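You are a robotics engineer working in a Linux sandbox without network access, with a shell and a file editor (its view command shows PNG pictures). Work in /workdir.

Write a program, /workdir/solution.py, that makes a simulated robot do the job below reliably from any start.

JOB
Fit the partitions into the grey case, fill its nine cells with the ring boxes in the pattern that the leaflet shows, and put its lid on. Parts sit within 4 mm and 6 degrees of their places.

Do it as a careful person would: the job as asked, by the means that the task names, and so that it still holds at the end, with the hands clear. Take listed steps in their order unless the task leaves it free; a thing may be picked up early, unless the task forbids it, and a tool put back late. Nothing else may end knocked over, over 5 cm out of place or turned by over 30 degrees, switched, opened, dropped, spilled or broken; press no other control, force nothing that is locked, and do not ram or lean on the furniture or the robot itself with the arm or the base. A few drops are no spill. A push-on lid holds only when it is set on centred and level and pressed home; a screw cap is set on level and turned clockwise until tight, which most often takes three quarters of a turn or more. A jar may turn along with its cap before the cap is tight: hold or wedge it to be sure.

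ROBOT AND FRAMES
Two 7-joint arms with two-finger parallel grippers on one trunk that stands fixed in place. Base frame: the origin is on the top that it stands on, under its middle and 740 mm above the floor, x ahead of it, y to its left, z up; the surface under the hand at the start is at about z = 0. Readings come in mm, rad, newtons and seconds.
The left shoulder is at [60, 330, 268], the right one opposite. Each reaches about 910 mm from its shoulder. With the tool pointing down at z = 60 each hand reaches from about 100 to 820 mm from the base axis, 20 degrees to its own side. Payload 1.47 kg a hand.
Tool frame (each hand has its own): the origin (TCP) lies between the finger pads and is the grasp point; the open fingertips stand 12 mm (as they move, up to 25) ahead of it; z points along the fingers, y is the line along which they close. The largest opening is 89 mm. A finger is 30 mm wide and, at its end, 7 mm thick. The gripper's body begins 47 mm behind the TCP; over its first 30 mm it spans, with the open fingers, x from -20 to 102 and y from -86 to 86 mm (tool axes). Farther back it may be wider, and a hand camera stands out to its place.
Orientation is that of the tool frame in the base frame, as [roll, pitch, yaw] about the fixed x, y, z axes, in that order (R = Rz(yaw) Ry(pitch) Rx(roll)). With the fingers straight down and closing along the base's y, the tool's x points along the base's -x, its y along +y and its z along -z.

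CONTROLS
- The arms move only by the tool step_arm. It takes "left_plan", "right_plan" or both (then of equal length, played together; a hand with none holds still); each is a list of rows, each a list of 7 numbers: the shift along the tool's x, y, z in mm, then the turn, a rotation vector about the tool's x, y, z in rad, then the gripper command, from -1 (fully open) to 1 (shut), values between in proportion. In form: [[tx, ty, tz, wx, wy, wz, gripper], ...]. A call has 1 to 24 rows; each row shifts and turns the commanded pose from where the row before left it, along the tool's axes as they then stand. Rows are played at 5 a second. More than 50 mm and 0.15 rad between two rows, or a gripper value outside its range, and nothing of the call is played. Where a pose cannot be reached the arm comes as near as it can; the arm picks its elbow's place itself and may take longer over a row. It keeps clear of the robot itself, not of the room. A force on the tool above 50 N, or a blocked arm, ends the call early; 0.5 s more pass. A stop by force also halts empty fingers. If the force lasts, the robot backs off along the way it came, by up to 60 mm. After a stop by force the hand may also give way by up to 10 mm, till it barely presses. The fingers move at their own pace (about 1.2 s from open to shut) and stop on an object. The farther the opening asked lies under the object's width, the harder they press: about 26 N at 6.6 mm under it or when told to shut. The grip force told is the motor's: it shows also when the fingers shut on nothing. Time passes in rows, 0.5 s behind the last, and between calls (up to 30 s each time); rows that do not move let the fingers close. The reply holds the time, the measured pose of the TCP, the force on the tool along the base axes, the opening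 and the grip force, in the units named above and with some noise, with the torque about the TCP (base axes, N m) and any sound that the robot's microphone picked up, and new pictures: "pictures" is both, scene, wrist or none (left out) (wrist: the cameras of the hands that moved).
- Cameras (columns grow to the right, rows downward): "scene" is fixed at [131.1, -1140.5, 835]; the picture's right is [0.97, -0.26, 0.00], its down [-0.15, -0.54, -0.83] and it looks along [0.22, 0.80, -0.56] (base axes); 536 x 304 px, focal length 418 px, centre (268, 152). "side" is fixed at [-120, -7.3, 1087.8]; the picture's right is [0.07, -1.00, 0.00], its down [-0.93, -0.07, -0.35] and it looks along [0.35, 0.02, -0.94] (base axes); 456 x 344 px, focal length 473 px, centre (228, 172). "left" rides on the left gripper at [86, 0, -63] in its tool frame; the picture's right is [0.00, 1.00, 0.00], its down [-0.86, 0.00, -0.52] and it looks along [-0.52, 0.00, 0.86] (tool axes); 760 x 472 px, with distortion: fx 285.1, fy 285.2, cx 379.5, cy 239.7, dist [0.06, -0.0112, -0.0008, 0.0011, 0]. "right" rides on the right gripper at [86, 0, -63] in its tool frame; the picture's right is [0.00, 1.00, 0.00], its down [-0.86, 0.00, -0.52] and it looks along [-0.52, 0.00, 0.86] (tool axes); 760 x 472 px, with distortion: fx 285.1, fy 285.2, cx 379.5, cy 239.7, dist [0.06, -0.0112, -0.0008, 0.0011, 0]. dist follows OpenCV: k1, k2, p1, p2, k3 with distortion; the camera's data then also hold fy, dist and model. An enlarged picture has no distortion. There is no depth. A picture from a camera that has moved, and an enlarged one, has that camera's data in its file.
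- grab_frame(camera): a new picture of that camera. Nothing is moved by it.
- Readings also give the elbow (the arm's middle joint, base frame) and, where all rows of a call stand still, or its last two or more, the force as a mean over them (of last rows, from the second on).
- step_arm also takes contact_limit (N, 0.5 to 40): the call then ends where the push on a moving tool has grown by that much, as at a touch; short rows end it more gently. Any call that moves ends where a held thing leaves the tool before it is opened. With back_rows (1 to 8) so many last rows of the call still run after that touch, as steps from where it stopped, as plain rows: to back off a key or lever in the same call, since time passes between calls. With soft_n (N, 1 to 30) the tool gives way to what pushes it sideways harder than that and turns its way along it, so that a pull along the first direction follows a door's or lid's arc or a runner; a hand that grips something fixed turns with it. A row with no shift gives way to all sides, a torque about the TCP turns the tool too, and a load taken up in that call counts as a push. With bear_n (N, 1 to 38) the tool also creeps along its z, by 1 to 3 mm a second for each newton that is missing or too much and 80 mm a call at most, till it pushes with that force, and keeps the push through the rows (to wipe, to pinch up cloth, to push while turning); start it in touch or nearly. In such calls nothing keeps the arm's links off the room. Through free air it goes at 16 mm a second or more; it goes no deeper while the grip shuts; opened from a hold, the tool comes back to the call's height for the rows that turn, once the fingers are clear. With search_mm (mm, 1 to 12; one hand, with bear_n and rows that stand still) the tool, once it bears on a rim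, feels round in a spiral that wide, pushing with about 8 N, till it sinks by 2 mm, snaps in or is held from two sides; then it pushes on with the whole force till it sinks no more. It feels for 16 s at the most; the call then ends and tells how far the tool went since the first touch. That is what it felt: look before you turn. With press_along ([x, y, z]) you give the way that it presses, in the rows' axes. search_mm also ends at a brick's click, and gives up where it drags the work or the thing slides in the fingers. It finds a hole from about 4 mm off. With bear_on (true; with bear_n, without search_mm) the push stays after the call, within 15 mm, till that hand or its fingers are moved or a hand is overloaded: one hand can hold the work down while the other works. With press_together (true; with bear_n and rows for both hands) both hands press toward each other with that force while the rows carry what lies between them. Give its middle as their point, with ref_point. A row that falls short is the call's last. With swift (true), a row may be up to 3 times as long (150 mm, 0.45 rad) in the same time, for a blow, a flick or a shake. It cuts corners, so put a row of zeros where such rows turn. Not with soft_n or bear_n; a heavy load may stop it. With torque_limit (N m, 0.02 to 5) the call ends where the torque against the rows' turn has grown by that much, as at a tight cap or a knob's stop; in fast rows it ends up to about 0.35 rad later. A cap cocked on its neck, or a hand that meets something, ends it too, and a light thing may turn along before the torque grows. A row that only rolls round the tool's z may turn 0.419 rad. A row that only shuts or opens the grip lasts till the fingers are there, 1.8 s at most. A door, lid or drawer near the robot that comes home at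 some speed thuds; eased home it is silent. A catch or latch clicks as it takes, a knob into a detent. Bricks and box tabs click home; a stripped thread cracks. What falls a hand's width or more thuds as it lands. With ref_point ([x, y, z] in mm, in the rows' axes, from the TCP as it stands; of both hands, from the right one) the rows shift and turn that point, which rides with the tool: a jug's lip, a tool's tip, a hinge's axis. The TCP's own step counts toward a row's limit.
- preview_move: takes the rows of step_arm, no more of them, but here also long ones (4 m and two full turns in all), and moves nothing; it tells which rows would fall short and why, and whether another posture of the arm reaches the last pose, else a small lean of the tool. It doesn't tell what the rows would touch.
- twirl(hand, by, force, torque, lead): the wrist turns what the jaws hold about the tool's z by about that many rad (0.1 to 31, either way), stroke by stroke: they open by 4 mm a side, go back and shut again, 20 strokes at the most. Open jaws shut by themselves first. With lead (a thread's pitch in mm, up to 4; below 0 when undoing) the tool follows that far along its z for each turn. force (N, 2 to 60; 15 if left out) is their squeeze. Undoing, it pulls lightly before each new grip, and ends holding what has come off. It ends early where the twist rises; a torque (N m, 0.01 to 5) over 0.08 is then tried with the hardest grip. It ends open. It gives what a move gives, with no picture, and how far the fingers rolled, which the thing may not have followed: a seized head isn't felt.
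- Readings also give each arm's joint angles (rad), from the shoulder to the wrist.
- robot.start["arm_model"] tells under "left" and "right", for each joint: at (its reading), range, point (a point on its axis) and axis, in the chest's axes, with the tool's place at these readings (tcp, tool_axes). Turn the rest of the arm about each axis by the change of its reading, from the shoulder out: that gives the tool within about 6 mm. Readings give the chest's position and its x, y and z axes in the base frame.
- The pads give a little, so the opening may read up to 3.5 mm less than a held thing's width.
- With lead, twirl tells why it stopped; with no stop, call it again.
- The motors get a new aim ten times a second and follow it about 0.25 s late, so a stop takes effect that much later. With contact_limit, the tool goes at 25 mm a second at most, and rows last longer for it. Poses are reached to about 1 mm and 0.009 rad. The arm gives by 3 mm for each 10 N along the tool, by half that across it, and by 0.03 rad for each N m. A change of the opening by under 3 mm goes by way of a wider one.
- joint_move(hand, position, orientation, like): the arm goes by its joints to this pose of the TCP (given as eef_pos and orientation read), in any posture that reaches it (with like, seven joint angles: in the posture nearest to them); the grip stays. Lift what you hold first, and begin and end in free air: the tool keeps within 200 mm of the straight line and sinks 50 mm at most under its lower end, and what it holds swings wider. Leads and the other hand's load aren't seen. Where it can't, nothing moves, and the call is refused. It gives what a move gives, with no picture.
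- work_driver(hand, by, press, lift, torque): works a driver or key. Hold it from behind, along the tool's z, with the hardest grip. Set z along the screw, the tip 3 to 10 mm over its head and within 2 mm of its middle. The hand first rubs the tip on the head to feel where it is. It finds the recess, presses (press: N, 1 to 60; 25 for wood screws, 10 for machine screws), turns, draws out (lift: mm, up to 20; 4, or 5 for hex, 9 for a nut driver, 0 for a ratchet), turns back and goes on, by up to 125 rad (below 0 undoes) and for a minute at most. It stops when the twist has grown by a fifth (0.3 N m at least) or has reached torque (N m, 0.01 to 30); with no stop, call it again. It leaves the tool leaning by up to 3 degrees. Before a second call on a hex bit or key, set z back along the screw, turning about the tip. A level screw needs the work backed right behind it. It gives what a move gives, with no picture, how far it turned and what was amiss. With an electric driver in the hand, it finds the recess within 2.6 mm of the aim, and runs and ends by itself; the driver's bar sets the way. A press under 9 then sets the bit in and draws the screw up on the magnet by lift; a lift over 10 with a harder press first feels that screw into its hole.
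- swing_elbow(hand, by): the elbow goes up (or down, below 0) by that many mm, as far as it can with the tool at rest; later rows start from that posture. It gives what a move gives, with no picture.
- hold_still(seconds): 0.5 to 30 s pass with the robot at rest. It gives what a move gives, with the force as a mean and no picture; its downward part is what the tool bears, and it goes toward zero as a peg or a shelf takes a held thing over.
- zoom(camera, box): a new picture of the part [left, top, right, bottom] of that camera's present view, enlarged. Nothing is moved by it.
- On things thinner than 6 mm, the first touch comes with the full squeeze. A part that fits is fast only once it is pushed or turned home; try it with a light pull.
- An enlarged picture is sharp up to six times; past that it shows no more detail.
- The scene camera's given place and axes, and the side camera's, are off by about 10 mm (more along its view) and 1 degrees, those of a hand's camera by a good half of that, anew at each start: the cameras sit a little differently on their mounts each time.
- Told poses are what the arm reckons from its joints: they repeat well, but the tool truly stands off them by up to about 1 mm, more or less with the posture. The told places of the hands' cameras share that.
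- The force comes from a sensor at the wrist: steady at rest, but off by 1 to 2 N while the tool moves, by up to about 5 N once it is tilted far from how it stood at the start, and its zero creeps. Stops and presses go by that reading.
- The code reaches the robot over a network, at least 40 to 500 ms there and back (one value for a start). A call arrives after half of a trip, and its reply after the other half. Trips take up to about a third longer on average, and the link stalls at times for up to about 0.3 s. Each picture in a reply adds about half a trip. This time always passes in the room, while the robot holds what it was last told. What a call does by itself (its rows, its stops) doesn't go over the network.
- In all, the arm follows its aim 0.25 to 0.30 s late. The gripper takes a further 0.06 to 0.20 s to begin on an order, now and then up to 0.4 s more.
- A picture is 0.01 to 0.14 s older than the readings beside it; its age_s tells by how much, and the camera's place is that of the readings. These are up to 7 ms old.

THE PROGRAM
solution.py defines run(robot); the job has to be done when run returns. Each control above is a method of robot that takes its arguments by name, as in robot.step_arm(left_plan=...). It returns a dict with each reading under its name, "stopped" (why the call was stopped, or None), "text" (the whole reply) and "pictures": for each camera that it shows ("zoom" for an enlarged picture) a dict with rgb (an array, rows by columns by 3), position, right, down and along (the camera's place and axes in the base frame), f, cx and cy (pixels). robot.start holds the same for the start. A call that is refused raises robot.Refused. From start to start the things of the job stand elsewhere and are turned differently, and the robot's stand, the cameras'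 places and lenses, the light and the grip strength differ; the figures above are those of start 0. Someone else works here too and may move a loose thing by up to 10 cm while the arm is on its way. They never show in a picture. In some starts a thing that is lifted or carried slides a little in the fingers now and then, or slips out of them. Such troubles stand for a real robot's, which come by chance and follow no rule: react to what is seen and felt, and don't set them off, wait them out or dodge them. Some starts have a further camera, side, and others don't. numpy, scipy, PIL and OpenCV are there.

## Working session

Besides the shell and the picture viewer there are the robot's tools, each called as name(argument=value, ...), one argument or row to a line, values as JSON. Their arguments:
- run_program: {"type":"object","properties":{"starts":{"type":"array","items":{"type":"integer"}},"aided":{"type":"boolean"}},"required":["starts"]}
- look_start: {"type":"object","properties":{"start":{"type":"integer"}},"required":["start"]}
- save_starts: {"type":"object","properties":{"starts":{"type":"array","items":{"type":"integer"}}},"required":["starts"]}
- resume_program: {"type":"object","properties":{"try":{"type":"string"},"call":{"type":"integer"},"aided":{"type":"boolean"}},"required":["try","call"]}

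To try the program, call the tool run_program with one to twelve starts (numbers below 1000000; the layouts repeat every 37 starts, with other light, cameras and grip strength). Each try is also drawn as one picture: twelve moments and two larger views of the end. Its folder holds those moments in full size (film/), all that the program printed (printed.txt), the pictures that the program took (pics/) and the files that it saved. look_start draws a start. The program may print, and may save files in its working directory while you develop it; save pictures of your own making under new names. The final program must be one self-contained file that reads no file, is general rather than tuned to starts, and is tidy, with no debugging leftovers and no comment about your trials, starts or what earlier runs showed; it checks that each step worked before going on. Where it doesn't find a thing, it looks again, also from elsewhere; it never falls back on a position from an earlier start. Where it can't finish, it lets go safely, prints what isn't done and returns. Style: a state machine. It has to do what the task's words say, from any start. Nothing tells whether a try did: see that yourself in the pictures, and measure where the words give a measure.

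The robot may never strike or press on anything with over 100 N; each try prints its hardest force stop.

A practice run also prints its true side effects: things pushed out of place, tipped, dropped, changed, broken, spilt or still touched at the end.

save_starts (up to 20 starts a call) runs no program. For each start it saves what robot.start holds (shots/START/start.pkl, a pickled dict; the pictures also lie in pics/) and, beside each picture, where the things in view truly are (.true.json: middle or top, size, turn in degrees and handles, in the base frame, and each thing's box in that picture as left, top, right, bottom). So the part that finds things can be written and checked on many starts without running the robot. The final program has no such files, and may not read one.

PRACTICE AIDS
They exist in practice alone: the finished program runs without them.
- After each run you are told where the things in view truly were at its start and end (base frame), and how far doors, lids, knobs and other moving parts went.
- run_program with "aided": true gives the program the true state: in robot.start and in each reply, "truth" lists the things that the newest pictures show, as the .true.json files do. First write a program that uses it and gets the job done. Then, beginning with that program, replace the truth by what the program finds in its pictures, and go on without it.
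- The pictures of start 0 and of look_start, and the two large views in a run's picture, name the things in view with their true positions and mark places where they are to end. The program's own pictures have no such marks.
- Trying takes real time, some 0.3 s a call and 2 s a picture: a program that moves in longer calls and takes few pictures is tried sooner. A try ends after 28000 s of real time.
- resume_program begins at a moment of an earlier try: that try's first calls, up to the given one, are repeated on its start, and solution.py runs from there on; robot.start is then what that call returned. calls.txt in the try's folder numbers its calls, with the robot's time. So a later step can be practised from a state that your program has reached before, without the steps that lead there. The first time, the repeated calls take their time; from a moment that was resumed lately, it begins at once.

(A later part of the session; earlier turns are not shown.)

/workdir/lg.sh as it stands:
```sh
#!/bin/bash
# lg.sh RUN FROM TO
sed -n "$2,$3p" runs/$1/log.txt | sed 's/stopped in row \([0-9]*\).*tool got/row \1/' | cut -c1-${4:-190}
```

```bash
cd /workdir && cp -r src tmp/src_v20 && ls runs/041_start28 && cat src/e_parts.py
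```

```text
calls.txt
film
film.png
pics
printed.txt
solution.py

# ---------------------------------------------------------------- the parts and their places

# The case's frame lies on the table under its middle; x points away from the robot, y along the long side.
CASE_HALF = np.array([85.5, 103.5])
CASE_RIM, CASE_WALL, CASE_FLOOR = 26.0, 3.0, 3.0
SLOT_X, SLOT_Y = 28.0, 34.0
HOLDER_HALF, HOLDER_TOP = np.array([96.5, 114.5]), 12.0
RACK_BED = 6.0
# A part's frame lies at its middle, with x along its length and z up. The lid is measured without its bow.
HALF = {"long": np.array([99.5, 1.5, 11.0]), "short": np.array([81.5, 1.5, 11.0]),
        "box": np.array([27.0, 20.0, 20.0]), "lid": np.array([107.0, 89.0, 14.0])}
BOW_HALF, KNOT_WIDTH = np.array([34.0, 12.0, 10.0]), 22.0
LID_SEAT = 31.0
LEAFLET_HALF_WIDTH, LEAFLET_LENGTH, LEAFLET_TOP, LEAFLET_LEAN = 210.0, 308.0, 268.0, math.radians(30)
# How far toward the camera's end a partition may be held, and the cost; from 20 on that end of a long one is well in view.
OFF_CENTRE = {"long": {20: 0, 35: 1.2, 55: 2.9, 0: 3, -30: 4.5, -55: 6}, "short": {3: 0, 53: 3, -53: 6}}
NOTCH = {"long": (SLOT_Y, 1), "short": (SLOT_X, -1)}  # how far from the middle, and whether it opens up or down
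# The leaflet's view from above: the far row first, each row from left to right.
PATTERN = (("blue", "green", "red"), ("cream", "yellow", "cream"), ("red", "green", "blue"))


class Part:
    def __init__(self, kind, place, colour=None):
        self.kind, self.pose, self.colour = kind, place, colour
        self.half = HALF[kind]
        self.seen_from = 0.0  # the camera's distance, if the pose comes from a single view

    def __str__(self):
        return {"box": f"{self.colour} ring box", "lid": "lid"}.get(self.kind, f"{self.kind} partition")

    def overlaps(self, other):
        """Whether two sightings are too near each other to be of two parts."""
        alike = self.kind == other.kind or {self.kind, other.kind} == {"long", "short"}
        return alike and bool((np.abs(apply(inverse(self.pose), other.pose[:3, 3])) < self.half + 11).all())

    @property
    def blocks(self):
        blocks = [(self.pose, self.half)]
        if self.kind == "lid":
            blocks.append((self.pose @ pose(UP * (self.half[2] + BOW_HALF[2])), BOW_HALF))
        return blocks


class Seat:
    """Where one part belongs, in the case's frame."""

    def __init__(self, kind, x, y, z, yaw, colour=None):
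        self.kind, self.colour, self.local = kind, colour, flat_pose(x, y, z, yaw)
        self.part = None
        self.tries = self.searches = 0

    def __str__(self):
        return f"{Part(self.kind, None, self.colour)} at ({self.local[0, 3]:.0f}, {self.local[1, 3]:.0f}) in the case"

    def takes(self, part):
        return (part.kind, part.colour) == (self.kind, self.colour)


def seats_in_order():
    """The leaflet's steps: long partitions, short partitions, the three rows, the lid."""
    across, level = math.pi / 2, CASE_FLOOR + HALF["long"][2]
    seats = [Seat("long", x, 0, level, across) for x in (SLOT_X, -SLOT_X)]
    seats += [Seat("short", 0, y, level, 0) for y in (SLOT_Y, -SLOT_Y)]
    for row, colours in enumerate(PATTERN):
        seats += [Seat("box", 2 * SLOT_X * (1 - row), 2 * SLOT_Y * (1 - column), CASE_FLOOR + HALF["box"][2],
                       across, colour) for column, colour in enumerate(colours)]
    return seats + [Seat("lid", 0, 0, LID_SEAT, across)]


class Grasp:
    """A way to hold a part: the TCP's pose in the part's frame, and the openings round it."""

    def __init__(self, local, width, play, cost):
        self.local, self.width, self.cost = local, width, cost
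        self.opening, self.release = width + 2 * play, width + (5 if width > 30 else min(play, 7))

    def squared(self, held):
        """A part's pose in the tool frame once the shut fingers have centred it and turned it square to them."""
        meant = inverse(self.local)
        return pose(held[:3, 3] * (1, 0, 1), rot(rotvec(held[:3, :3] @ meant[:3, :3].T) * (0, 1, 0)) @ meant[:3, :3])


def pinch(yaw, lean, along, lowest, width):
    """The TCP's pose with the fingertips' lower corner at the height lowest and their middle near along."""
    turn = tool_down(yaw, lean)
    tip = turn[:, 0] * along * (1, 1, 0) + UP * (lowest + 15 * abs(math.sin(lean)))
    return pose(tip - turn[:, 2] * (tip_reach(width) - 6) + UP * 6 * math.cos(lean), turn)


def grasps_for(part):
    """Upright grasps first; the tool leans only about the line along which the fingers close."""
    found = []
    leans = [math.radians(degrees) for degrees in (0, -14, 14, -26, 26, -36, 36)]
    for yaw, lean in itertools.product((0, math.pi), leans):
        if part.kind == "box":
            for turn, width, cost in ((0, 2 * part.half[1], 0), (math.pi / 2, 2 * part.half[0], 1.0)):
                for depth, play, worse in ((14.5, 8, 0), (14.5, 4, 1.5), (6.2, 4, 2.5)):
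                    found.append(Grasp(pinch(yaw + turn, lean, 0, part.half[2] - depth, width), width, play,
                                       cost + worse + 5 * abs(lean)))
        elif part.kind == "lid":
            found.append(Grasp(pinch(yaw, lean, 0, part.half[2] + 2.5, KNOT_WIDTH), KNOT_WIDTH, 9, 8 * abs(lean)))
        else:
            for along, worse in OFF_CENTRE[part.kind].items():
                found.append(Grasp(pinch(yaw, lean, along, -3 if abs(along) < 25 else -1, 3), 3, 5.5, worse + 6 * abs(lean)))
    return found


def side_grasps(part):
    """Ways to take a toppled box: as if the side that is uppermost were its top."""
    quarters = [pose(matrix=rot(axis * count * math.pi / 2)) for axis in np.eye(3)[:2] for count in range(4)]
    turn = max(quarters, key=lambda turn: (part.pose @ turn)[2, 2])
    twin = Part("box", part.pose @ turn)
    twin.half = np.abs(part.half @ turn[:3, :3])
    grasps = grasps_for(twin)
    for grasp in grasps:
        grasp.local = turn @ grasp.local
    return grasps


def edge_pinches(part):
    """Ways to pinch a partition that lies flat by its long edges, near one end, with the fingertips at its underside."""
    found, width = [], 2 * part.half[2]
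    for end, yaw, (inset, play, cost) in itertools.product((1, -1), (0, math.pi), ((14, 5, 0), (3, 5, 1.5), (30, 5, 2), (8, 2.5, 3))):
        x, y, z = apply(part.pose, (end * (part.half[0] - inset), 0, 0))
        underside = max(0.0, z - np.abs(part.pose[2, 1:3]) @ part.half[1:])
        pick = flat_pose(x, y, 0, yaw_of(part.pose)) @ pinch(yaw, 0, 0, underside + 1, width)
        found.append(Grasp(inverse(part.pose) @ pick, width, play, cost))
    return found


def tray_blocks(place, half, wall, top):
    return [(place @ pose((x, y, 0)), np.array([half_x, half_y, top]))
            for x, y, half_x, half_y in frame_patch(*(half - wall), wall)]


def frame_patch(half_x, half_y, width):
    """The four rectangles (x, y, half x, half y) of a band that lies round a rectangle."""
    return [(side * (half_x + width / 2), 0, width / 2, half_y + width) for side in (1, -1)] + [
        (0, side * (half_y + width / 2), half_x, width / 2) for side in (1, -1)]


class Table:
    """What is known of the things on the table."""

    def __init__(self):
        self.case = None
        self.leaflet = None
        self.reach = np.full(2, -math.inf)
        self.fence = math.inf
        self.parts = []
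        self.seats = seats_in_order()

    def walls(self):
        """Blocks for all that lies ahead of and to the left of the table top that has been seen, and behind the robot."""
        far, left = np.maximum(self.reach, (450, 440))
        return [(pose((0, left + 500, 0)), np.array([3000, 500, 3000]))] + [
            (pose((x, 0, 0)), np.array([500, 3000, 3000])) for x in (far + 500, -800)]

    def leaflet_blocks(self):
        slab = np.array([85, LEAFLET_HALF_WIDTH, LEAFLET_LENGTH / 2])
        return [] if self.leaflet is None else [(self.leaflet @ pose(matrix=rot((0, LEAFLET_LEAN, 0))) @ pose(slab * (1, 0, 1)), slab)]

    def stands(self):
        """Blocks for the leaflet, and for whatever may stand in the neighbouring workplace beyond the fence."""
        if self.case is None:
            return self.leaflet_blocks()
        return self.leaflet_blocks() + [(pose((self.case[0, 3] + 610, self.fence - 500, 0)), np.array([500, 500, LEAFLET_TOP]))]

    def things(self, without=None):
        """Blocks for the table top and the low things on it."""
        blocks = [(pose(-UP * 100), np.array([3000, 3000, 100]))]
        if self.case is not None:
            blocks += tray_blocks(self.case, CASE_HALF, CASE_WALL, CASE_RIM) + [(self.case, np.r_[CASE_HALF, CASE_FLOOR])]
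            blocks += tray_blocks(self.case, HOLDER_HALF, 10.0, HOLDER_TOP)
        return blocks + [block for part in self.parts if part is not without for block in part.blocks]

    def set_case(self, place):
        """The parts that sit in the case go with it."""
        if self.case is not None:
            place = turned_like(place, self.case)
            for seat in self.seats:
                if seat.part:
                    seat.part.pose = place @ inverse(self.case) @ seat.part.pose
        self.case = place
        self.fence = min(self.fence, place[1, 3] - 400)

    def in_case(self, point, margin=0.0):
        return bool((np.abs(apply(inverse(self.case), point)[:2]) < CASE_HALF + margin).all())

    def astray(self, part):
        """Whether a loose part has toppled, or is a box that has got onto the case or its holder."""
        return tilt_of(part.pose) > 0.15 or part.kind == "box" and self.in_case(part.pose[:3, 3], 35)

    def doubtful(self, part):
        """A box that leans on the case can look upright in a single view."""
        cells = [self.case @ seat.local for seat in self.seats if seat.kind == "box"]
        return part.kind == "box" and part.seen_from > 0 and self.in_case(part.pose[:3, 3], 35) and not any(
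            np.allclose(apart(turned_like(part.pose, cell), cell), 0, atol=(7, 0.2)) for cell in cells)

    def packed_round(self, part):
        """The seated boxes next to the part, the nearest first."""
        boxes = [(apart(seat.part.pose, part.pose)[0], seat.part) for seat in self.seats if seat.kind == "box" and seat.part]
        return [box for distance, box in sorted(boxes, key=lambda pair: pair[0]) if distance < 85]

    def seat_of(self, part):
        return next((seat for seat in self.seats if seat.part is part), None)

    def loose(self, seat):
        """The known parts that would suit the seat and have none yet."""
        return [part for part in self.parts if seat.takes(part) and not self.seat_of(part)]

    def missing(self, seat):
        return sum(map(seat.takes, self.parts)) < sum(map(seat.takes, self.seats))

    def forget(self, part):
        if self.seat_of(part):
            self.seat_of(part).part = None
        self.parts = [other for other in self.parts if other is not part]

    def note(self, found):
        """Takes in parts that were just seen; each takes the place of what was thought to stand there."""
        for new in found:
            rivals = [old for old in self.parts if old.overlaps(new)]
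            if any(new.seen_from > max(old.seen_from + 60, 260) or old.kind == "box" and tilt_of(old.pose) > 0.15 for old in rivals):
                continue
            old = next((old for old in rivals if str(old) == str(new)), None)
            for other in rivals:
                if other is not old:
                    self.forget(other)
            if old is None:
                self.parts.append(new)
                self.fence = min(self.fence, new.pose[1, 3] - np.abs(new.pose[1, :3]) @ new.half - 30)
            elif not self.seat_of(old) or apart(old.pose, new.pose)[0] > 6:
                old.pose, old.seen_from = turned_like(new.pose, old.pose), new.seen_from
                if self.seat_of(old):
                    self.seat_of(old).part = None
```

View /workdir/runs/041_start28/film.png

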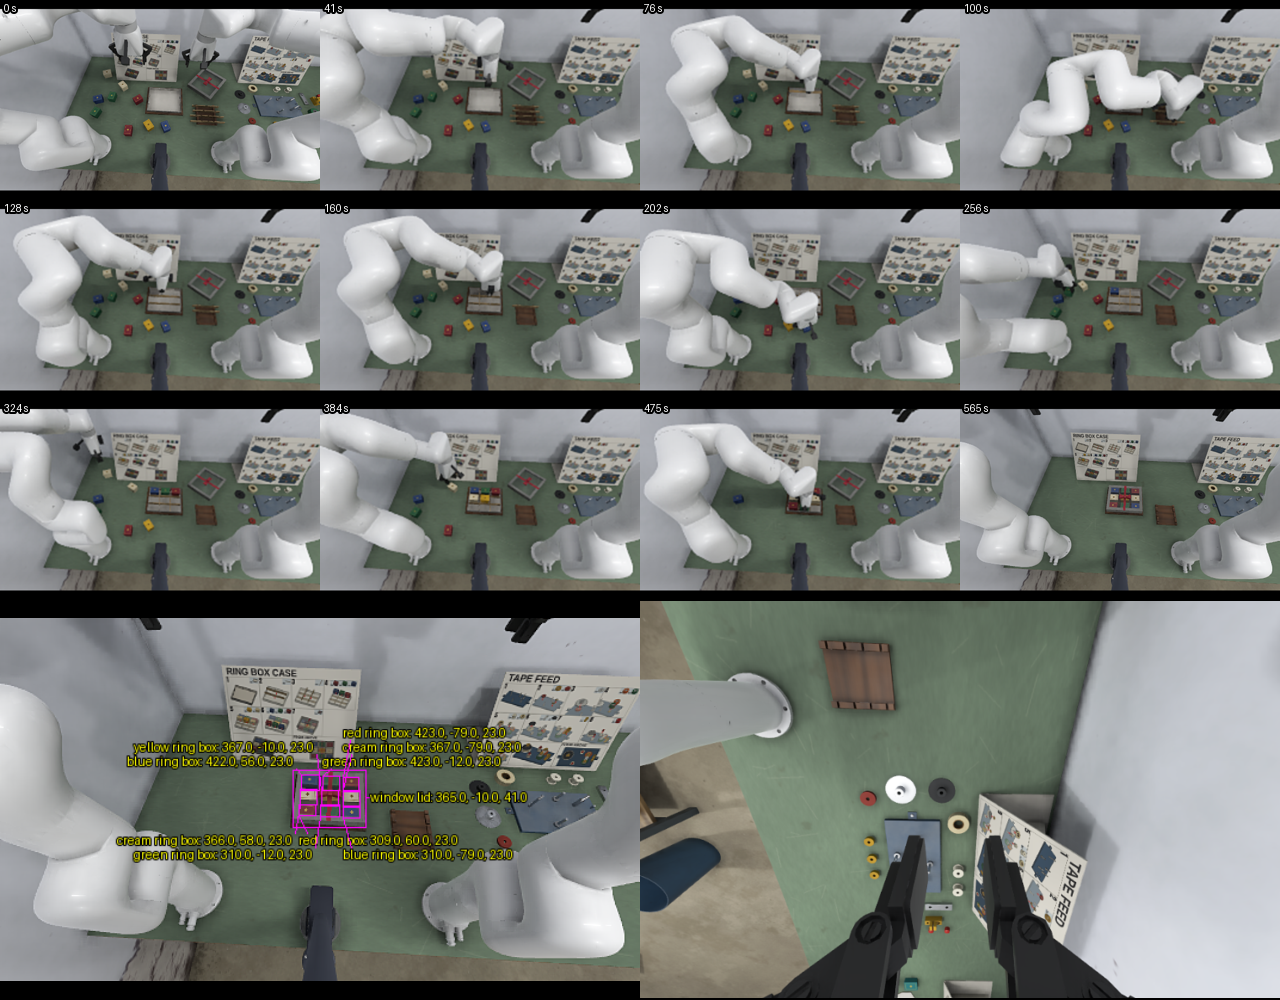

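```bash
cd /workdir && cat src/h_fit.py src/j_boxes.py && cat t_cj.py t_track.py
```

```text
# ---------------------------------------------------------------- fitting edges

class Edge:
    """A straight edge in a thing's frame. Across it, toward out, its cue falls; with no cue any step counts.

    For a thin line the cue falls to both sides."""

    def __init__(self, a, b, out, cue, spacing=5.0, weight=1.0, thin=False):
        a, b = np.asarray(a, float), np.asarray(b, float)
        self.along = (b - a) / np.linalg.norm(b - a)
        trim = min(2.5, 0.35 * np.linalg.norm(b - a)) * self.along
        self.points = line_points(a + trim, b - trim, spacing)
        self.out, self.cue, self.weight, self.thin = np.asarray(out, float), cue, weight, thin

    def strength(self, colours, span):
        inner, middle, outer = slice(None, -2 * span), slice(span, -span), slice(2 * span, None)
        level = colours if self.cue is None else self.cue(colours)
        if self.thin:
            return level[:, middle] - np.maximum(level[:, inner], level[:, outer])
        level = cv2.blur(level, (2 * span - 3, 1))
        fall = level[:, inner] - level[:, outer]
        return np.linalg.norm(fall, axis=2) / 2 if self.cue is None else fall

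    def find(self, view, place, reach, blocks):
        """For the points in clear view: the points, the pixels of the nearby step (nan for none), the normals."""
        points = apply(place, self.points)
        pixels, ahead, beside = view.pixels(points + np.array([(0, 0, 0), self.along, self.out])[:, None] @ place[:3, :3].T)
        tangents = (ahead - pixels) / np.maximum(np.linalg.norm(ahead - pixels, axis=1, keepdims=True), 1e-6)
        normals = tangents[:, ::-1] * (1, -1)
        normals *= np.sign(((beside - pixels) * normals).sum(1, keepdims=True))
        span = 6 if self.thin else max(2, reach // 2)
        offsets = np.arange(-2 * reach - span - 1, 2 * reach + span + 2) / 2
        lanes = np.array([-1.0, 0.0, 1.0])[:, None, None, None] * tangents[:, None]
        colours, clear = view.at(pixels[:, None] + normals[:, None] * offsets[:, None] + lanes)
        clear, offsets = clear.all(0), offsets[span:-span]
        clear = clear[:, :-2 * span] & clear[:, 2 * span:]
        strength = self.strength(colours.mean(0), span)
        peak = (strength * clear * np.exp(-0.5 * (offsets / reach) ** 2))[:, 1:-1].argmax(1) + 1
        before, top, after = (strength[np.arange(len(peak)), peak + i] for i in (-1, 0, 1))
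        offset = offsets[peak] + np.clip(0.25 * (before - after) / np.minimum(before - 2 * top + after, -1e-6), -1, 1)
        found = pixels + normals * np.where((top > 5) & (top > 0.97 * np.maximum(before, after)), offset, np.nan)[:, None]
        shown = clear[:, len(offsets) // 2] & ~hidden(view.eye, points, blocks)
        return self.points[shown], found[shown], normals[shown]


def hidden(eye, points, blocks):
    """Which points lie behind one of the blocks, or close beside its outline."""
    result = np.zeros(len(points), bool)
    for place, half in blocks:
        start = apply(inverse(place), eye)
        rays = apply(inverse(place), points) - start + 1e-9
        low, high = (-half - 1.5 - start) / rays, (half + 1.5 - start) / rays
        enter, leave = np.minimum(low, high).max(1), np.maximum(low, high).min(1)
        result |= (enter < leave) & (enter < 0.97) & (leave > 0)
    return result


class Fit:
    """The pose at which a model's edges fall on those in the pictures.

    model(eye) gives the edges to be seen from a point of the thing's frame. loose tells how far the pose may be off
    along and about its own axes, and blocks what may stand in the way."""

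    MOUNT_LOOSE = np.array([6.0, 6.0, 6.0, 0.012, 0.012, 0.012])

    def __init__(self, views, model, start, loose, reaches=(8, 4, 2), blocks=()):
        self.views, self.model, self.start, self.loose, self.blocks = views, model, start, np.asarray(loose, float), blocks
        self.pose, self.change, self.found = start, np.zeros(6), []
        for reach in reaches:
            self.search(reach)
            self.solve(max(0.5, reach / 5))

    def search(self, reach):
        self.found = [(view, edge, *edge.find(view, self.pose, reach, self.blocks))
                      for view in self.views for edge in self.model(apply(inverse(self.pose), view.eye))]

    def solve(self, scale, calibrate=False):
        """Moves the pose, and with calibrate also the camera on its hand, to suit the steps that were found."""
        arm, batches = self.views[0].arm, []
        spread = np.r_[self.loose, self.MOUNT_LOOSE * calibrate]
        values, free = np.r_[self.change, arm.mount_error], spread > 0
        for view in self.views:
            columns = [np.concatenate(column) for column in zip(*(
                (points, pixels, normals, np.full(len(points), edge.weight))
                for source, edge, points, pixels, normals in self.found if source is view))]
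            batches.append((view, *(column[np.isfinite(columns[1][:, 0])] for column in columns)))

        def misses(scaled):
            values[free] = scaled * spread[free]
            place, parts = self.start @ nudge(values[:6]), [scaled]
            for view, points, pixels, normals, weights in batches:
                miss = ((view.pixels(apply(place, points), view.told @ nudge(values[6:])) - pixels) * normals).sum(1)
                parts.append(weights * np.sign(miss) * np.sqrt(np.log1p((miss / scale) ** 2)))
            return np.concatenate(parts)

        best = least_squares(misses, values[free] / spread[free], method="lm", xtol=1e-3, ftol=1e-4, max_nfev=200)
        values[free] = best.x * spread[free]
        self.pose, self.change, arm.mount_error = self.start @ nudge(values[:6]), values[:6], values[6:]

    def support(self, chosen=lambda edge: True, within=1.5):
        """Of the chosen edges: how many points have a step where the model puts them, and how many are in view."""
        hits = shown = 0
        for view, edge, points, pixels, normals in self.found:
            if chosen(edge) and len(points):
                miss = ((view.pixels(apply(self.pose, points)) - pixels) * normals).sum(1)
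                hits, shown = hits + int((np.abs(miss) < within).sum()), shown + len(points)
        return hits, shown

    def quality(self, least=10, **options):
        """The share of the edges in view that fit; it counts as if at least so many points were in view."""
        hits, shown = self.support(**options)
        return hits / max(shown, least)


def calibrate(fits):
    """Finds how a camera truly sits on its hand from the fits of one thing in several views; gives the joint fit."""
    joint = Fit([fit.views[0] for fit in fits], fits[0].model, fits[0].start, ON_TABLE, (), fits[0].blocks)
    for fit in fits:
        turn = inverse(joint.pose) @ fit.pose
        flip = np.array([-1, -1, 1]) if turn[0, 0] < 0 else 1
        joint.found += [(view, edge, points * flip, pixels, normals) for view, edge, points, pixels, normals in fit.found]
    joint.solve(20.0, calibrate=True)
    for reach in (3, 2, 2):
        joint.solve(1.0, calibrate=True)
        joint.search(reach)
    joint.solve(0.5, calibrate=True)
    return joint


def of(*materials):
    return lambda rgb: 40 * share(rgb, *materials)


def mix(red, green, blue):
    return lambda rgb: rgb @ np.array([red, green, blue], np.float32)


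def ring(corners, cue, sign=1, **options):
    """The edges of a level polygon round the origin whose corners run anticlockwise."""
    return [Edge(a, b, sign * np.cross(b - a, UP) / np.linalg.norm(b - a), cue, **options)
            for a, b in zip(corners, np.roll(corners, -1, 0))]


def outline(half, cue, eye):
    """The edges of a block that stand against the background; very short ones count more."""
    edges, axes = [], np.eye(3)
    for i, side_j, side_k in itertools.product(range(3), (1, -1), (1, -1)):
        j, k = (i + 1) % 3, (i + 2) % 3
        if (side_j * eye[j] > half[j]) != (side_k * eye[k] > half[k]):
            corner = side_j * axes[j] + side_k * axes[k]
            edges.append(Edge((corner - axes[i]) * half, (corner + axes[i]) * half, corner, cue,
                              weight=2.5 if half[i] < 2 else 1.0))
    return edges


# ---------------------------------------------------------------- finding ring boxes

PRINT_FRAME = 21.5, 14.5
PRINT_DIAMOND = np.array([(5.8, 0, 20), (0, 6.8, 20), (-5.8, 0, 20), (0, -6.8, 20)])


def ink(colour):
    """A cue that is high on the print: gold on the dark boxes, brown on the pale ones."""
    return mix(-0.5, -0.5, 0) if colour in ("cream", "yellow") else mix(0.5, 0.5, 0)


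def box_print(colour, scale=1.0):
    frame = ring(rectangle(*PRINT_FRAME, HALF["box"][2]) * scale, ink(colour), spacing=3.5, thin=True)
    return frame + ring(PRINT_DIAMOND * scale, ink(colour), spacing=2.0)


def fit_held_box(view, colour, start, loose):
    """The pose of a box between the fingers, which squeeze it a little, by its outline and its print; or None."""
    scale, pressed = np.ones(3), np.abs(view.tool[:3, 1] @ start[:3, :2]).argmax()
    scale[pressed] = np.clip(view.width / (2 * HALF["box"][pressed]), 0.95, 1)
    border = functools.partial(outline, (HALF["box"] - (0.5, 0.5, 0)) * scale, of(colour))

    def model(eye):
        return border(eye) + box_print(colour, scale) * int(eye[2] - HALF["box"][2] > 0.2 * np.linalg.norm(eye))

    fit = Fit([view], model, Fit([view], border, start, loose, (22, 10)).pose, loose, (5, 3, 2))
    return fit.pose if fit.quality(25, within=2) > 0.5 else None


def box_colour(view, place):
    angles = np.linspace(0, 2 * math.pi, 24, endpoint=False)
    around = np.column_stack([10.5 * np.cos(angles), 10.5 * np.sin(angles), np.full(24, HALF["box"][2])])
    colours, clear = view.sample(apply(place, around))
    if clear.mean() < 0.5:
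        return None
    middle = np.median(colours[clear], 0)
    return max(BOX_COLOURS, key=lambda colour: share(middle, colour, *["grey"] * (colour == "cream")))


def diamonds(view, sheet, top):
    """Small spots that are lighter or darker than the even ground round them, at the height top."""
    level, = sheet.layers([view], top, lambda rgb: np.log(rgb[..., 0] + rgb[..., 1] + 20))
    radius = np.linalg.norm(Sheet((0, 0, 0), 12, sheet.step).points, axis=2)
    spot, band = (1.0 * mask / mask.sum() for mask in (radius < 3.5, (radius > 8.5) & (radius < 12)))
    ground = cv2.filter2D(level, -1, band)
    rough = np.sqrt(np.abs(cv2.filter2D(level * level, -1, band) - ground * ground))
    score = (np.abs(cv2.filter2D(level, -1, spot) - ground) - 1.5 * rough) * (ground > 3)
    for row, column in sheet.peaks(score, 0.08, 25)[:40]:
        near = slice(max(0, row - 5), row + 6), slice(max(0, column - 5), column + 6)
        weights = np.abs(level[near] - ground[row, column])
        weights = np.maximum(weights - 0.5 * weights.max(), 0)[..., None]
        yield (sheet.points[near] * weights).sum((0, 1)) / weights.sum() + UP * top


def find_boxes(view, sheet, level):
    """Upright boxes with their middle near that level: a diamond, and round it the printed frame at some turn and height."""
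    boxes, top = [], level + HALF["box"][2]
    yaws, heights = np.radians(np.arange(0, 180, 3)), top + np.array([0, -7, 7, 15, 24])
    frame = np.array([np.vstack([edge.points + shift * edge.out for edge in box_print("red")[:4]])
                      for shift in (0, -2.5, 2.5)]) * (1, 1, 0)
    turned = np.einsum("yij,lpj->lypi", turns(2, yaws), frame)
    for spot in diamonds(view, sheet, top):
        colour = box_colour(view, pose(spot - UP * HALF["box"][2]))
        if colour is None:
            continue
        tops = np.array([place_on_level(view, pose(spot), z) for z in heights])
        colours, clear = view.sample(turned[:, None] + tops[:, None, None])
        on, inside, outside = ink(colour)(colours)
        score = (np.clip(on - np.maximum(inside, outside), 0, 12) * clear.all(0)).mean(2)
        height, turn = np.unravel_index(score.argmax(), score.shape)
        if score.max() > 2:
            start = flat_pose(*tops[height] - UP * HALF["box"][2], yaws[turn])
            fit = Fit([view], lambda eye: box_print(colour), start, (4, 4, 8, 0.03, 0.03, 0.1), (4, 3, 2))
            if fit.quality(36) > 0.7:
                boxes.append(Part("box", fit.pose, colour))
    return boxes
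from dev import *
ims=[]
for spec in sys.argv[1:]:
    run,i=spec.split(':'); L=views2(run); r=L[int(i)]; v=r['view']()
    first=next(q['case'] for q in L if q and q['state'] in('approach','search') )
    tall=[b for k,c,p in r['known'] if k=='box' for b in Part(k,p,c).blocks]
    if r['held'] is not None: tall+=Part(r['part'][0],v.tool@r['held']).blocks
    f=Fit([v],case_edges,first,IN_HOLDER,(6,3,2),tall)
    print(spec,f.change,f.support(),[(np.round(e.out[:2]),len(p),int(np.isfinite(px[:,0]).sum())) for _,e,p,px,n in f.found])
    ims.append(draw(f,v,1))
tile(ims,2,'h.png')
from dev import *
for run in sys.argv[1:]:
    L=pickle.load(open(f'runs/{run}/log2.pkl','rb')); print('==',run)
    last={}
    for i,r in enumerate(L):
        if r['case'] is None or not r['truth']: continue
        for x in r['truth']:
            if 'ring box' not in x['name'] or abs(x['centre'][2]-23)>1: continue
            loc=apply(inverse(r['case']),x['centre']); cell=(int(round(loc[0]/56)),int(round(loc[1]/68)))
            c=np.array(x['centre'][:2])
            if cell in last and np.abs(c-last[cell][0]).max()>1.1:
                print(f"  pic {last[cell][1]}->{i} {r['state']} {r['part'][:2]} w {r['width']} tool {apply(inverse(r['case']),r['tool'][:3,3])} : cell {cell} {x['name']} moved {c-last[cell][0]}")
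            last[cell]=(c,i)
```

```bash
cd /workdir && cat src/i_see.py src/g_view.py; grep -h "^END" runs/04*/log.txt runs/03[78]*/log.txt
```

```text
# ---------------------------------------------------------------- finding things

ON_TABLE = np.array([15.0, 15.0, 0, 0, 0, 0.15])


def paper(rgb):
    return share(rgb, "grey", "cream") * np.clip((rgb[..., 1] - 70) / 30, 0, 1)


def signed(cue):
    return lambda rgb: 2 * cue(rgb) - 1


def bare_table(rgb):
    return (np.abs(tint_of(rgb) - np.mean(TINTS["table"], 0)).max(-1) < 0.075) * (rgb[..., 1] > 25) * 1.0


def sheet_under(views, step, reach=520):
    eyes = np.array([view.eye for view in views]) * (1, 1, 0)
    return Sheet((eyes.max(0) + eyes.min(0)) / 2, (eyes.max(0) - eyes.min(0))[:2] / 2 + reach, step)


def table_reach(view):
    """How far ahead and to the left bare table top is seen: there is no wall before that.

    Only wide areas count, since the leaflet has small green prints."""
    small = cv2.resize(view.rgb, None, fx=0.5, fy=0.5, interpolation=cv2.INTER_AREA)
    bare = cv2.morphologyEx(bare_table(cv2.blur(small, (3, 3))).astype(np.uint8), cv2.MORPH_OPEN, np.ones((7, 7)))
    _, labels, sizes, _ = cv2.connectedComponentsWithStats(bare)
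    bare *= sizes[labels, cv2.CC_STAT_AREA] > 2500
    points = view.on_level(np.argwhere(bare)[:, ::-1] * 2 + 0.5, 0) if bare.any() else np.zeros((0, 3))
    points = points[np.linalg.norm(points - view.eye, axis=1) < 2.6 * view.eye[2]]
    return np.sort(points[:, :2], 0)[-20] if len(points) > 100 else np.full(2, -math.inf)


def case_edges(eye):
    """The outer edge of the rim, but not where the wall under it shows as a sliver that would blur it."""
    edges = ring(rectangle(*CASE_HALF, CASE_RIM), mix(0, 0, 1), spacing=7)
    return [edge for edge in edges if not 0.012 < (eye - edge.points[0]) @ edge.out / (eye[2] - CASE_RIM) < 0.12 + eye[2] / 1500]


def fit_case(view, start, loose, blocks=()):
    """First by the border of its grey, which nothing inside the case can mimic, then by the rim's edge."""
    border = ring(rectangle(*CASE_HALF, CASE_RIM), of("grey", "cream"), spacing=10)
    rough = Fit([view], lambda eye: border, start, loose, (26, 12, 6), blocks)
    return Fit([view], case_edges, rough.pose, loose, (6, 3, 2), blocks)


def find_case(views, least=70):
    """The empty case, with at least so many points of its rim in view: a pale floor in a wooden holder on the table."""
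    sheet = sheet_under(views, 4.0)
    pale, = sheet.layers(views, CASE_RIM / 2, signed(paper))
    wood, bare = sheet.layers(views, HOLDER_TOP, lambda rgb: share(rgb, "wood"), signed(bare_table))
    patches = [(pale, 1.0, [(0, 0, *(CASE_HALF - 10))]), (wood, 1.0, frame_patch(*CASE_HALF, 12)),
               (bare, 0.5, frame_patch(*(HOLDER_HALF + 4), 12))]
    for _, place in sheet.match(patches, np.radians(np.arange(-84, 91, 6)), 0.7, 150)[:3]:
        view = min(views, key=lambda view: np.linalg.norm(view.pixels(place[:3, 3]) - view.centre + (0, 60)))
        for leeway in (1.0, 0.2):
            fit = fit_case(view, place, ON_TABLE + leeway * np.array([0, 0, 8, 0.01, 0.01, 0]))
            if fit.quality(least) > 0.7:
                fit.start = flat_pose(*place_on_level(view, fit.pose, 0), wrap(yaw_of(fit.pose), math.pi))
                return fit
    return None


def place_on_level(view, place, z):
    """The point at height z on the line from the camera through the pose."""
    return view.eye + (place[:3, 3] - view.eye) * (z - view.eye[2]) / (place[2, 3] - view.eye[2])


def find_leaflet(view, far_wall):
    """The foot of the leaflet's stand, as (score, pose): bare table in front and at both sides, paper behind."""
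    sheet = sheet_under([view], 4.0)
    pale, bare = sheet.layers([view], 0, signed(paper), signed(bare_table))
    half = LEAFLET_HALF_WIDTH
    patches = [(pale, 1.0, [(12, 0, 10, half)]), (pale, -0.5, [(-7, 0, 5, half)]), (bare, 0.3, [(-12, 0, 10, half)]),
               (pale, 0.3, [(8, side * (half - 12), 6, 10) for side in (1, -1)]),
               (pale, -0.3, [(6, side * (half + 16), 6, 10) for side in (1, -1)])]
    found = sheet.match(patches, np.radians(np.arange(-24, 25, 2)), 1.2, 300)
    return next((foot for foot in found if foot[1][0, 3] < far_wall - 80), (0.0, None))


# ---------------------------------------------------------------- pictures

# The tints of each material, from its sheen to its shade.
TINTS = {"table": [(-0.14, -0.15), (-0.19, -0.18)], "grey": [(0.0, 0.0), (0.02, -0.02)],
         "cream": [(0.05, -0.12), (0.05, -0.18)], "card": [(0.12, -0.24), (0.15, -0.33), (0.17, -0.42)],
         "wood": [(0.16, -0.08), (0.22, -0.14), (0.36, -0.22)], "red": [(0.5, 0.08), (0.9, 0.12)],
         "green": [(-0.4, -0.23), (-0.7, -0.33)], "blue": [(-0.14, 0.28), (-0.35, 0.5)],
         "yellow": [(0.21, -0.8), (0.23, -1.2)]}
BOX_COLOURS = sorted({colour for row in PATTERN for colour in row})


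def tint_of(rgb):
    """Red and blue against green, as logarithms: the same in light and in shade."""
    level = np.log(rgb + 3.0)
    return level[..., ::2] - level[..., 1:2]


def share(rgb, *materials):
    """From 0 to 1: how surely each colour is that of one of the materials."""
    tint = tint_of(rgb)
    red, blue = tint[..., 0], tint[..., 1]
    own, rest = (np.sqrt(functools.reduce(np.minimum, [
        (red - r) ** 2 + (blue - b) ** 2 for name, tints in TINTS.items() if (name in materials) == chosen
        for r, b in tints])) for chosen in (True, False))
    return np.clip(0.5 + (rest - own) / (rest + own + 1e-6), 0, 1)


def white_balance(rgb):
    """Gains that give the green table top its usual tint."""
    small = cv2.resize(rgb, None, fx=0.25, fy=0.25, interpolation=cv2.INTER_AREA).reshape(-1, 3)
    tint = tint_of(small.astype(float))
    green = (np.abs(tint.mean(1) + 0.25) < 0.16) & (tint[:, 0] < -0.02) & (small[:, 1] > 40)
    red, blue = np.exp(np.array(TINTS["table"][0]) - np.median(tint[green], 0)) if green.mean() > 0.02 else (1, 1)
    return np.array([red, 1, blue], np.float32)


class View:
    """A picture of a hand camera, with where it was taken from."""

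    def __init__(self, picture, arm):
        if arm.gains is None:
            arm.gains = white_balance(picture["rgb"])
        self.arm, self.width = arm, arm.width
        self.rgb = cv2.GaussianBlur(picture["rgb"].astype(np.float32) * arm.gains, (0, 0), 0.7)
        self.rgb *= 100 / max(10.0, np.median(self.rgb[::4, ::4, 1]))
        self.told = camera_pose(picture)
        self.tool = self.told @ inverse(arm.mount)
        self.focal = np.array([picture["f"], picture.get("fy", picture["f"])])
        self.centre = np.array([picture["cx"], picture["cy"]])
        self.dist = np.array(picture.get("dist", np.zeros(5)), float)

    @property
    def camera(self):
        return self.told @ nudge(self.arm.mount_error)

    @property
    def eye(self):
        return self.camera[:3, 3]

    def pixels(self, points, camera=None):
        """Where the points show; far outside the picture for those that are behind or beside the camera."""
        local = apply(inverse(self.camera if camera is None else camera), points)
        depth = np.maximum(local[..., 2], 1e-3)
        x, y = local[..., 0] / depth, local[..., 1] / depth
        square = np.minimum(x * x + y * y, 3.0)
        k1, k2, p1, p2, k3 = self.dist
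        gain = 1 + square * (k1 + square * (k2 + square * k3))
        x, y = np.clip(x, -3, 3), np.clip(y, -3, 3)
        return np.stack([x * gain + 2 * p1 * x * y + p2 * (square + 2 * x * x),
                         y * gain + 2 * p2 * x * y + p1 * (square + 2 * y * y)], -1) * self.focal + self.centre

    def rays(self, pixels):
        matrix = np.array([[self.focal[0], 0, self.centre[0]], [0, self.focal[1], self.centre[1]], [0, 0, 1]])
        flat = cv2.undistortPoints(np.asarray(pixels, float).reshape(-1, 1, 2), matrix, self.dist)[:, 0]
        return np.column_stack([flat, np.ones(len(flat))]) @ self.camera[:3, :3].T

    def on_level(self, pixels, z):
        """Where the pixels' rays meet the level z; nan for those that do not go down."""
        rays = self.rays(pixels)
        return self.eye + rays * ((z - self.eye[2]) / np.where(rays[:, 2] < -0.05, rays[:, 2], np.nan))[:, None]

    def clear(self):
        """1 where the picture shows something other than the hand's own fingers."""
        balls = moved_balls(self.tool, hull_balls(self.width)[:8] + (0, 0, 0, 8))
        near = np.zeros(self.rgb.shape[:2], np.uint8)
        for ball, pixel in zip(balls, self.pixels(balls[:, :3])):
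            radius = self.focal[0] * 1.5 * ball[3] / np.linalg.norm(ball[:3] - self.eye)
            cv2.circle(near, tuple(int(value) for value in pixel), int(radius), 1, -1)
        smooth = cv2.blur(self.rgb, (3, 3))
        brightest = smooth.max(2)
        dark = (brightest < 52) & (brightest - smooth.min(2) < 5 + 0.1 * brightest)
        fingers = cv2.morphologyEx(near & dark, cv2.MORPH_CLOSE, np.ones((3, 3)))
        return 1 - cv2.dilate(cv2.morphologyEx(fingers, cv2.MORPH_OPEN, np.ones((5, 5))), np.ones((5, 5))).astype(np.float32)

    def at(self, pixels):
        """The colours at an array of pixels, and which of them are in clear view."""
        grid = pixels.reshape(-1, pixels.shape[-2], 2).astype(np.float32)
        colours = cv2.remap(self.rgb, grid, None, cv2.INTER_LINEAR).reshape(pixels.shape[:-1] + (3,))
        return colours, cv2.remap(self.clear, grid, None, cv2.INTER_LINEAR).reshape(pixels.shape[:-1]) > 0.99

    def sample(self, points):
        return self.at(self.pixels(points))

    def steepness(self, points):
        """The sine of the angle at which the camera looks down on the points."""
        return (self.eye[2] - points[..., 2]) / np.linalg.norm(points - self.eye, axis=-1)


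class Sheet:
    """A grid on a level plane: rows run along x, columns along y."""

    def __init__(self, centre, half, step):
        self.step = step
        offsets = [np.arange(-h, h + 0.01, step) for h in np.broadcast_to(half, 2)]
        self.points = np.stack([*np.meshgrid(*offsets, indexing="ij"), np.zeros([len(o) for o in offsets])], -1) + centre

    def peaks(self, score, least, spacing):
        """Row and column of the local maxima, the highest first."""
        size = int(spacing / self.step) | 1
        found = np.argwhere((score >= cv2.dilate(score, np.ones((size, size)))) & (score > least))
        return [tuple(cell) for cell in found[np.argsort(-score[tuple(found.T)])]]

    def layers(self, views, z, *cues):
        """What each cue says of the plane at height z, from the view that sees each cell most steeply; 0 where unseen."""
        points = self.points + UP * z
        colours, steepest = np.zeros(points.shape, np.float32), np.full(points.shape[:2], 0.4)
        for view in views:
            seen, clear = view.sample(points)
            steep = view.steepness(points) * clear
            colours[steep > steepest] = seen[steep > steepest]
            steepest = np.maximum(steep, steepest)
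        return [(cue(colours) * (steepest > 0.4)).astype(np.float32) for cue in cues]

    def match(self, patches, yaws, least, spacing):
        """Places where a pattern fits, as (score, pose), the best first.

        A patch is a layer, a weight and rectangles (x, y, half x, half y) over which the layer's mean is taken."""
        reach = max(math.hypot(abs(x) + half_x, abs(y) + half_y) for _, _, parts in patches for x, y, half_x, half_y in parts)
        offsets = Sheet((0, 0, 0), self.step * math.ceil(reach / self.step), self.step).points
        scores = []
        for yaw in yaws:
            local, total = offsets @ rot((0, 0, yaw)), 0
            for layer, weight, parts in patches:
                kernel = sum(np.clip(0.5 + (half_x - np.abs(local[..., 0] - x)) / self.step, 0, 1)
                             * np.clip(0.5 + (half_y - np.abs(local[..., 1] - y)) / self.step, 0, 1)
                             for x, y, half_x, half_y in parts)
                total = total + cv2.filter2D(layer, -1, weight * kernel / kernel.sum(), borderType=cv2.BORDER_CONSTANT)
            scores.append(total)
        best, turn = np.max(scores, 0), np.argmax(scores, 0)
        return [(best[cell], flat_pose(*self.points[cell], yaws[turn[cell]])) for cell in self.peaks(best, least, spacing)]
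END t 475 calls 278 pics 72 cpu 48 box offs [1.6 1.6 1.  1.6 3.  1.  1.2 1.8 1.2]
END t 578 calls 292 pics 71 cpu 46 box offs [0.6 0.6 1.3 1.3 2.5 0.6 0.6 0.6 0.6]
END t 528 calls 288 pics 72 cpu 51 box offs [0.8 1.2 2.  2.  1.  0.8 2.1 0.2 0.2]
END t 491 calls 275 pics 68 cpu 48 box offs [2.  2.  1.2 0.8 1.8 0.2 0.8 1.2 2.8]
END t 625 calls 294 pics 73 cpu 47 box offs [2.  1.2 1.2 1.8 1.  1.2 2.  1.6 0.8]
END t 528 calls 289 pics 71 cpu 51 box offs [0.2 1.  1.  0.2 1.2 1.  0.8 1.2 0.8]
END t 713 calls 347 pics 85 cpu 51 box offs [1.8 0.8 1.9 2.9 1.8 2.3 1.8 1.8 1.8]
END t 522 calls 276 pics 66 cpu 42 box offs [2.  3.2 1.6 1.6 0.2 0.2 2.5 0.8 2. ]
END t 543 calls 301 pics 73 cpu 46 box offs [2.5 2.5 2.2 3.  1.2 2.5 1.2 3.4 1.6]
END t 762 calls 343 pics 82 cpu 59 box offs [1.9 2.2 2.2 0.8 1.3 1.1 1.9 0.8 1.1]
END t 530 calls 273 pics 68 cpu 46 box offs [1.1 1.1 1.1 2.1 1.1 1.1 1.1 2.1 0.5]
END t 565 calls 276 pics 68 cpu 46 box offs [2.5 2.2 2.5 1.6 2.2 2.5 1.  1.6 1.6]
END t 717 calls 362 pics 93 cpu 102 box offs [1.2 2.  2.  0.8 1.2 2.8 1.2 3.1 1.2]
END t 862 calls 377 pics 97 cpu 104 box offs [0.6 1.3 2.  2.  2.  0.6 1.5 1.7 2.6]
END t 835 calls 423 pics 109 cpu 111 box offs [3.  1.8 2.5 1.1 2.9 1.9 2.8 2.2 2.4]
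END t 1169 calls 571 pics 142 cpu 155 box offs [2.  1.  1.6 0.8 1.2 0.2 2.2 2.  1. ]
END t 526 calls 304 pics 74 cpu 51 box offs [1.1 1.8 1.1 1.8 1.8 1.1 1.5 1.8 1.5]
END t 507 calls 251 pics 61 cpu 43 box offs [1.2 1.2 2.  0.8 0.8 2.8 1.2 1.  0.2]
END t 507 calls 292 pics 70 cpu 48 box offs [0.5 0.5 1.1 2.5 2.1 1.8 1.1 0.5 1.8]
END t 516 calls 290 pics 74 cpu 62 box offs [2.3 1.7 0.6 2.  1.3 2.3 0.6 0.9 1.7]
END t 555 calls 316 pics 76 cpu 51 box offs [1.6 2.1 1.2 2.  2.4 1.6 1.2 1.2 0.2]
END t 475 calls 259 pics 64 cpu 44 box offs [1.8 1.5 1.1 3.2 1.5 1.1 1.5 2.1 0.5]
```

```bash
cd /workdir && cat dev.py && ./lg.sh 040_start22 200 262 | cut -c1-220
```

```text
import os; os.environ['OMP_NUM_THREADS']='1'; os.environ['OPENBLAS_NUM_THREADS']='1'
from tools import *
import time,sys
src('abcdefghijklmnop',g=globals())
np.set_printoptions(precision=2,suppress=True,linewidth=200)
RUNS=['009_start0','010_start2','010_start6','010_start7','010_start15','010_start16','010_start20']
_s=load(0)[0]
MOUNT=inverse(pose(_s['left_eef_pos'],Rotation.from_euler('xyz',_s['left_orientation']).as_matrix()))@camera_pose(_s['pictures']['left'])
class FakeArm:
    def __init__(s,name): s.name=name; s.gains=None; s.mount_error=np.zeros(6); s.mount=MOUNT
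def views(run,cal=True):
    arms={h:FakeArm(h) for h in ('left','right')}; L=runlog(run)
    if cal and os.path.exists(f'/workdir/runs/{run}/cal.pkl'):
        for h,m in pickle.load(open(f'/workdir/runs/{run}/cal.pkl','rb')).items(): arms[h].mount_error=m
    for r in L:
        a=arms[r['arm']]
        def mk(r=r,a=a):
            a.pose=r['tool']; a.width=r['width']; return View(dict(r['cam'],rgb=pic(r['file'])['rgb']),a)
        r['view']=mk
        if a.gains is None: mk()
    return L
def start_views(i):
    s,T=load(i); out=[]
    for h in ('left','right'):
        a=FakeArm(h); a.pose=pose(s[h+'_eef_pos'],Rotation.from_euler('xyz',s[h+'_orientation']).as_matrix()); a.width=88.8
        out.append(View(s['pictures'][h],a))
    return out,T
def true_part(x):
    n=x['name']; c=x['centre']; a=math.radians(x['yaw'])
    if 'partition' in n: return Part(n.split()[0],flat_pose(*c,a))
    if 'ring box' in n: return Part('box',flat_pose(*c,a),n.split()[0])
    if 'window lid' in n: return Part('lid',flat_pose(c[0],c[1],c[2]-10,a))
def true_case(T):
    for x in T:
        if x['name']=='trade case': return flat_pose(*x['centre'][:2],0,math.radians(x['yaw']+90))
def u8(x): return np.clip(x,0,255).astype(np.uint8)
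def tile(ims,cols,name,sc=1):
    ims=[cv2.resize(u8(i),None,fx=sc,fy=sc,interpolation=cv2.INTER_AREA if sc<1 else cv2.INTER_CUBIC) for i in ims]
    while len(ims)%cols: ims.append(ims[0]*0)
    save(name,np.vstack([np.hstack(ims[i:i+cols]) for i in range(0,len(ims),cols)]))
def draw(fit,view=None,sc=2):
    view=view or fit.views[0]
    im=cv2.resize(u8(view.rgb*1.2),None,fx=sc,fy=sc,interpolation=cv2.INTER_CUBIC)
    for v,e,pts,px,n in fit.found:
        if v is not view or not len(pts): continue
        m=view.pixels(apply(fit.pose,pts))
        for a,b in zip(m,px):
            P=lambda p:tuple(int(round(((x+.5)*sc-.5)*4)) for x in p)
            cv2.circle(im,P(a),5,(255,0,255),-1,cv2.LINE_AA,2)
            if np.isfinite(b[0]): cv2.circle(im,P(b),5,(0,255,255),-1,cv2.LINE_AA,2)
    return im

def views2(run):
    d='/workdir/runs/'+run
    L=pickle.load(open(d+'/log2.pkl','rb'))
    F=[f[:-5] for f in sorted(glob.glob(d+'/pics/*.json'),key=lambda f:int(os.path.basename(f).split('_')[0])) if 'true' not in f and not os.path.basename(f).startswith('000')]
    F=F[len(F)-len(L):]
    last={r['arm']:r['mount_error'] for r in L if r}
    for r,f in zip(L,F):
        if r is None: continue
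        def mk(r=r,f=f,cal=True):
            a=FakeArm(r['arm']); a.mount=r['mount']; a.gains=r['gains']; a.width=r['width']; a.mount_error=last[r['arm']].copy()*cal
            t=r['told']
            return View(dict(rgb=pic(f)['rgb'],position=t[:3,3],right=t[:3,0],down=t[:3,1],along=t[:3,2],f=r['focal'][0],fy=r['focal'][1],cx=r['centre'][0],cy=r['centre'][1],dist=r['dist']),a)
        r['view']=mk; r['file']=f
    return L
[234s #120] choose
[234s #120] search
    pic 29 call 123 tool [ 258.3 -528.7  240.2]
    saw 0, known 12
[240s #123] choose
[240s #123] search
    pic 30 call 126 tool [162.3 199.5 221. ]
    saw 6, known 14
      green ring box [112.9  47.6  20. ] err [0.9 1.6 0. ] yaw 0.3
      red ring box [268.  413.6  20. ] err [1.  2.6 0. ] yaw 0.2
      red ring box [249.  265.7  20. ] err [1.  1.7 0. ] yaw -0.6
      cream ring box [262.9 117.   20. ] err [0.9 2.  0. ] yaw -0.5
      cream ring box [126.7 167.9  20. ] err [0.7 1.9 0. ] yaw 0.2
      yellow ring box [419.1 354.3  20. ] err [3.1 3.3 0. ] yaw -0.1
[247s #126] choose
    -> red ring box at (56, -68) in the case: right cost 1.5 from [249.  265.7  20. ] yaw -0.6 tilt 0.0 grasp [ 0.   0.  29.5] w 40.0 open 56.0 tilt 0
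[247s #126] approach
    pic 31 call 133 tool [249.  267.  124.1]
    measure red ring box: [248.7 264.6  20. ] yaw -0.2 tilt 0.0 err [0.7 0.6 0. ] yaw -0.2
    saw 4, known 14
[258s #133] reach
    pic 32 call 135 tool [248.8 265.6  49.3]
[263s #135] grasp
[268s #137] carry
[271s #138] line_up
    pic 33 call 140 tool [ 421.6 -128.   104.4]
    held: [ 420.1 -128.3   69.3] yaw -90.3 tilt 1.1 err [-0.9  0.7 -0.7] yaw -0.3 vs expected [ 0.2 -1.5 -5.1] yaw -0.1 tilt 0.8
    case ok True moved [-0.2  0.4] 0.14 err [-0.1  0.3] -0.07
    pic 34 call 142 tool [ 422.2 -127.3  110.2]
    held: [ 420.9 -127.2   75.3] yaw -90.2 tilt 0.1 err [-0.1  0.8 -0.7] yaw -0.2 vs expected [ 0.  -0.   0.2] yaw -0.0 tilt 0.3
    case ok True moved [-0.   0.3] -0.00 err [-0.1  0.7] -0.07
[274s #142] set_box
    #143 stopped step_arm: row 16 pos [ 422.4 -127.5   58.3] F [-0.5  0.   0.5] w 39.1
    lowered: gap 0.4 F [-0.5  0.   0.5] T [-1.  2.  0.]
[278s #143] release
[281s #145] verify
    pic 35 call 146 tool [ 423.5 -126.9  117.6]
    case ok True moved [ 0.4 -0. ] -0.02 err [0.3 0.7] -0.09
    measure red ring box: [ 422.4 -127.3   23. ] yaw -90.1 tilt 0.0 err [0.4 0.7 0. ] yaw -0.1
    in_place True: [ 0.1 -1.2  0. ] yaw 0.0 tilt 0.0
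[281s #146] choose
    -> cream ring box at (0, 68) in the case: right cost 1.1 from [263.2 117.1  20. ] yaw 94.5 tilt 0.0 grasp [ 0.   0.  29.5] w 40.0 open 56.0 tilt 0
[281s #146] approach
    pic 36 call 150 tool [263.6 117.3 124.1]
    measure cream ring box: [261.9 116.   20. ] yaw 94.5 tilt 0.0 err [-0.1  1.   0. ] yaw -0.5
    saw 3, known 14
[285s #150] reach
    pic 37 call 152 tool [262.4 117.   49.5]
[290s #152] grasp
[295s #154] carry
[297s #155] line_up
    pic 38 call 157 tool [366.1   9.4 105.1]
    held: [364.7   7.8  75.6] yaw 89.8 tilt 0.2 err [-0.3 -0.2  0.6] yaw -0.2 vs expected [-1.1  1.4  0.7] yaw -0.0 tilt 0.1
    case ok True moved [-0.6  0.5] 0.24 err [-0.3  1.1] 0.15
[298s #157] set_box
    #158 stopped step_arm: row 16 pos [366.3  10.7  53.2] F [-0.9 -0.3  0.5] w 39.1
    lowered: gap 0.8 F [-0.9 -0.3  0.5] T [ 0. -5. -1.]
[302s #158] release
[304s #160] verify
    pic 39 call 161 tool [367.4  11.7 113. ]
    case ok True moved [ 0.4 -0.1] -0.10 err [0.1 1. ] 0.05
    measure cream ring box: [366.1  10.3  23. ] yaw 90.2 tilt 0.0 err [0.1 0.3 0. ] yaw 0.2
    in_place True: [ 1.3 -1.1  0. ] yaw 0.2 tilt 0.0
```

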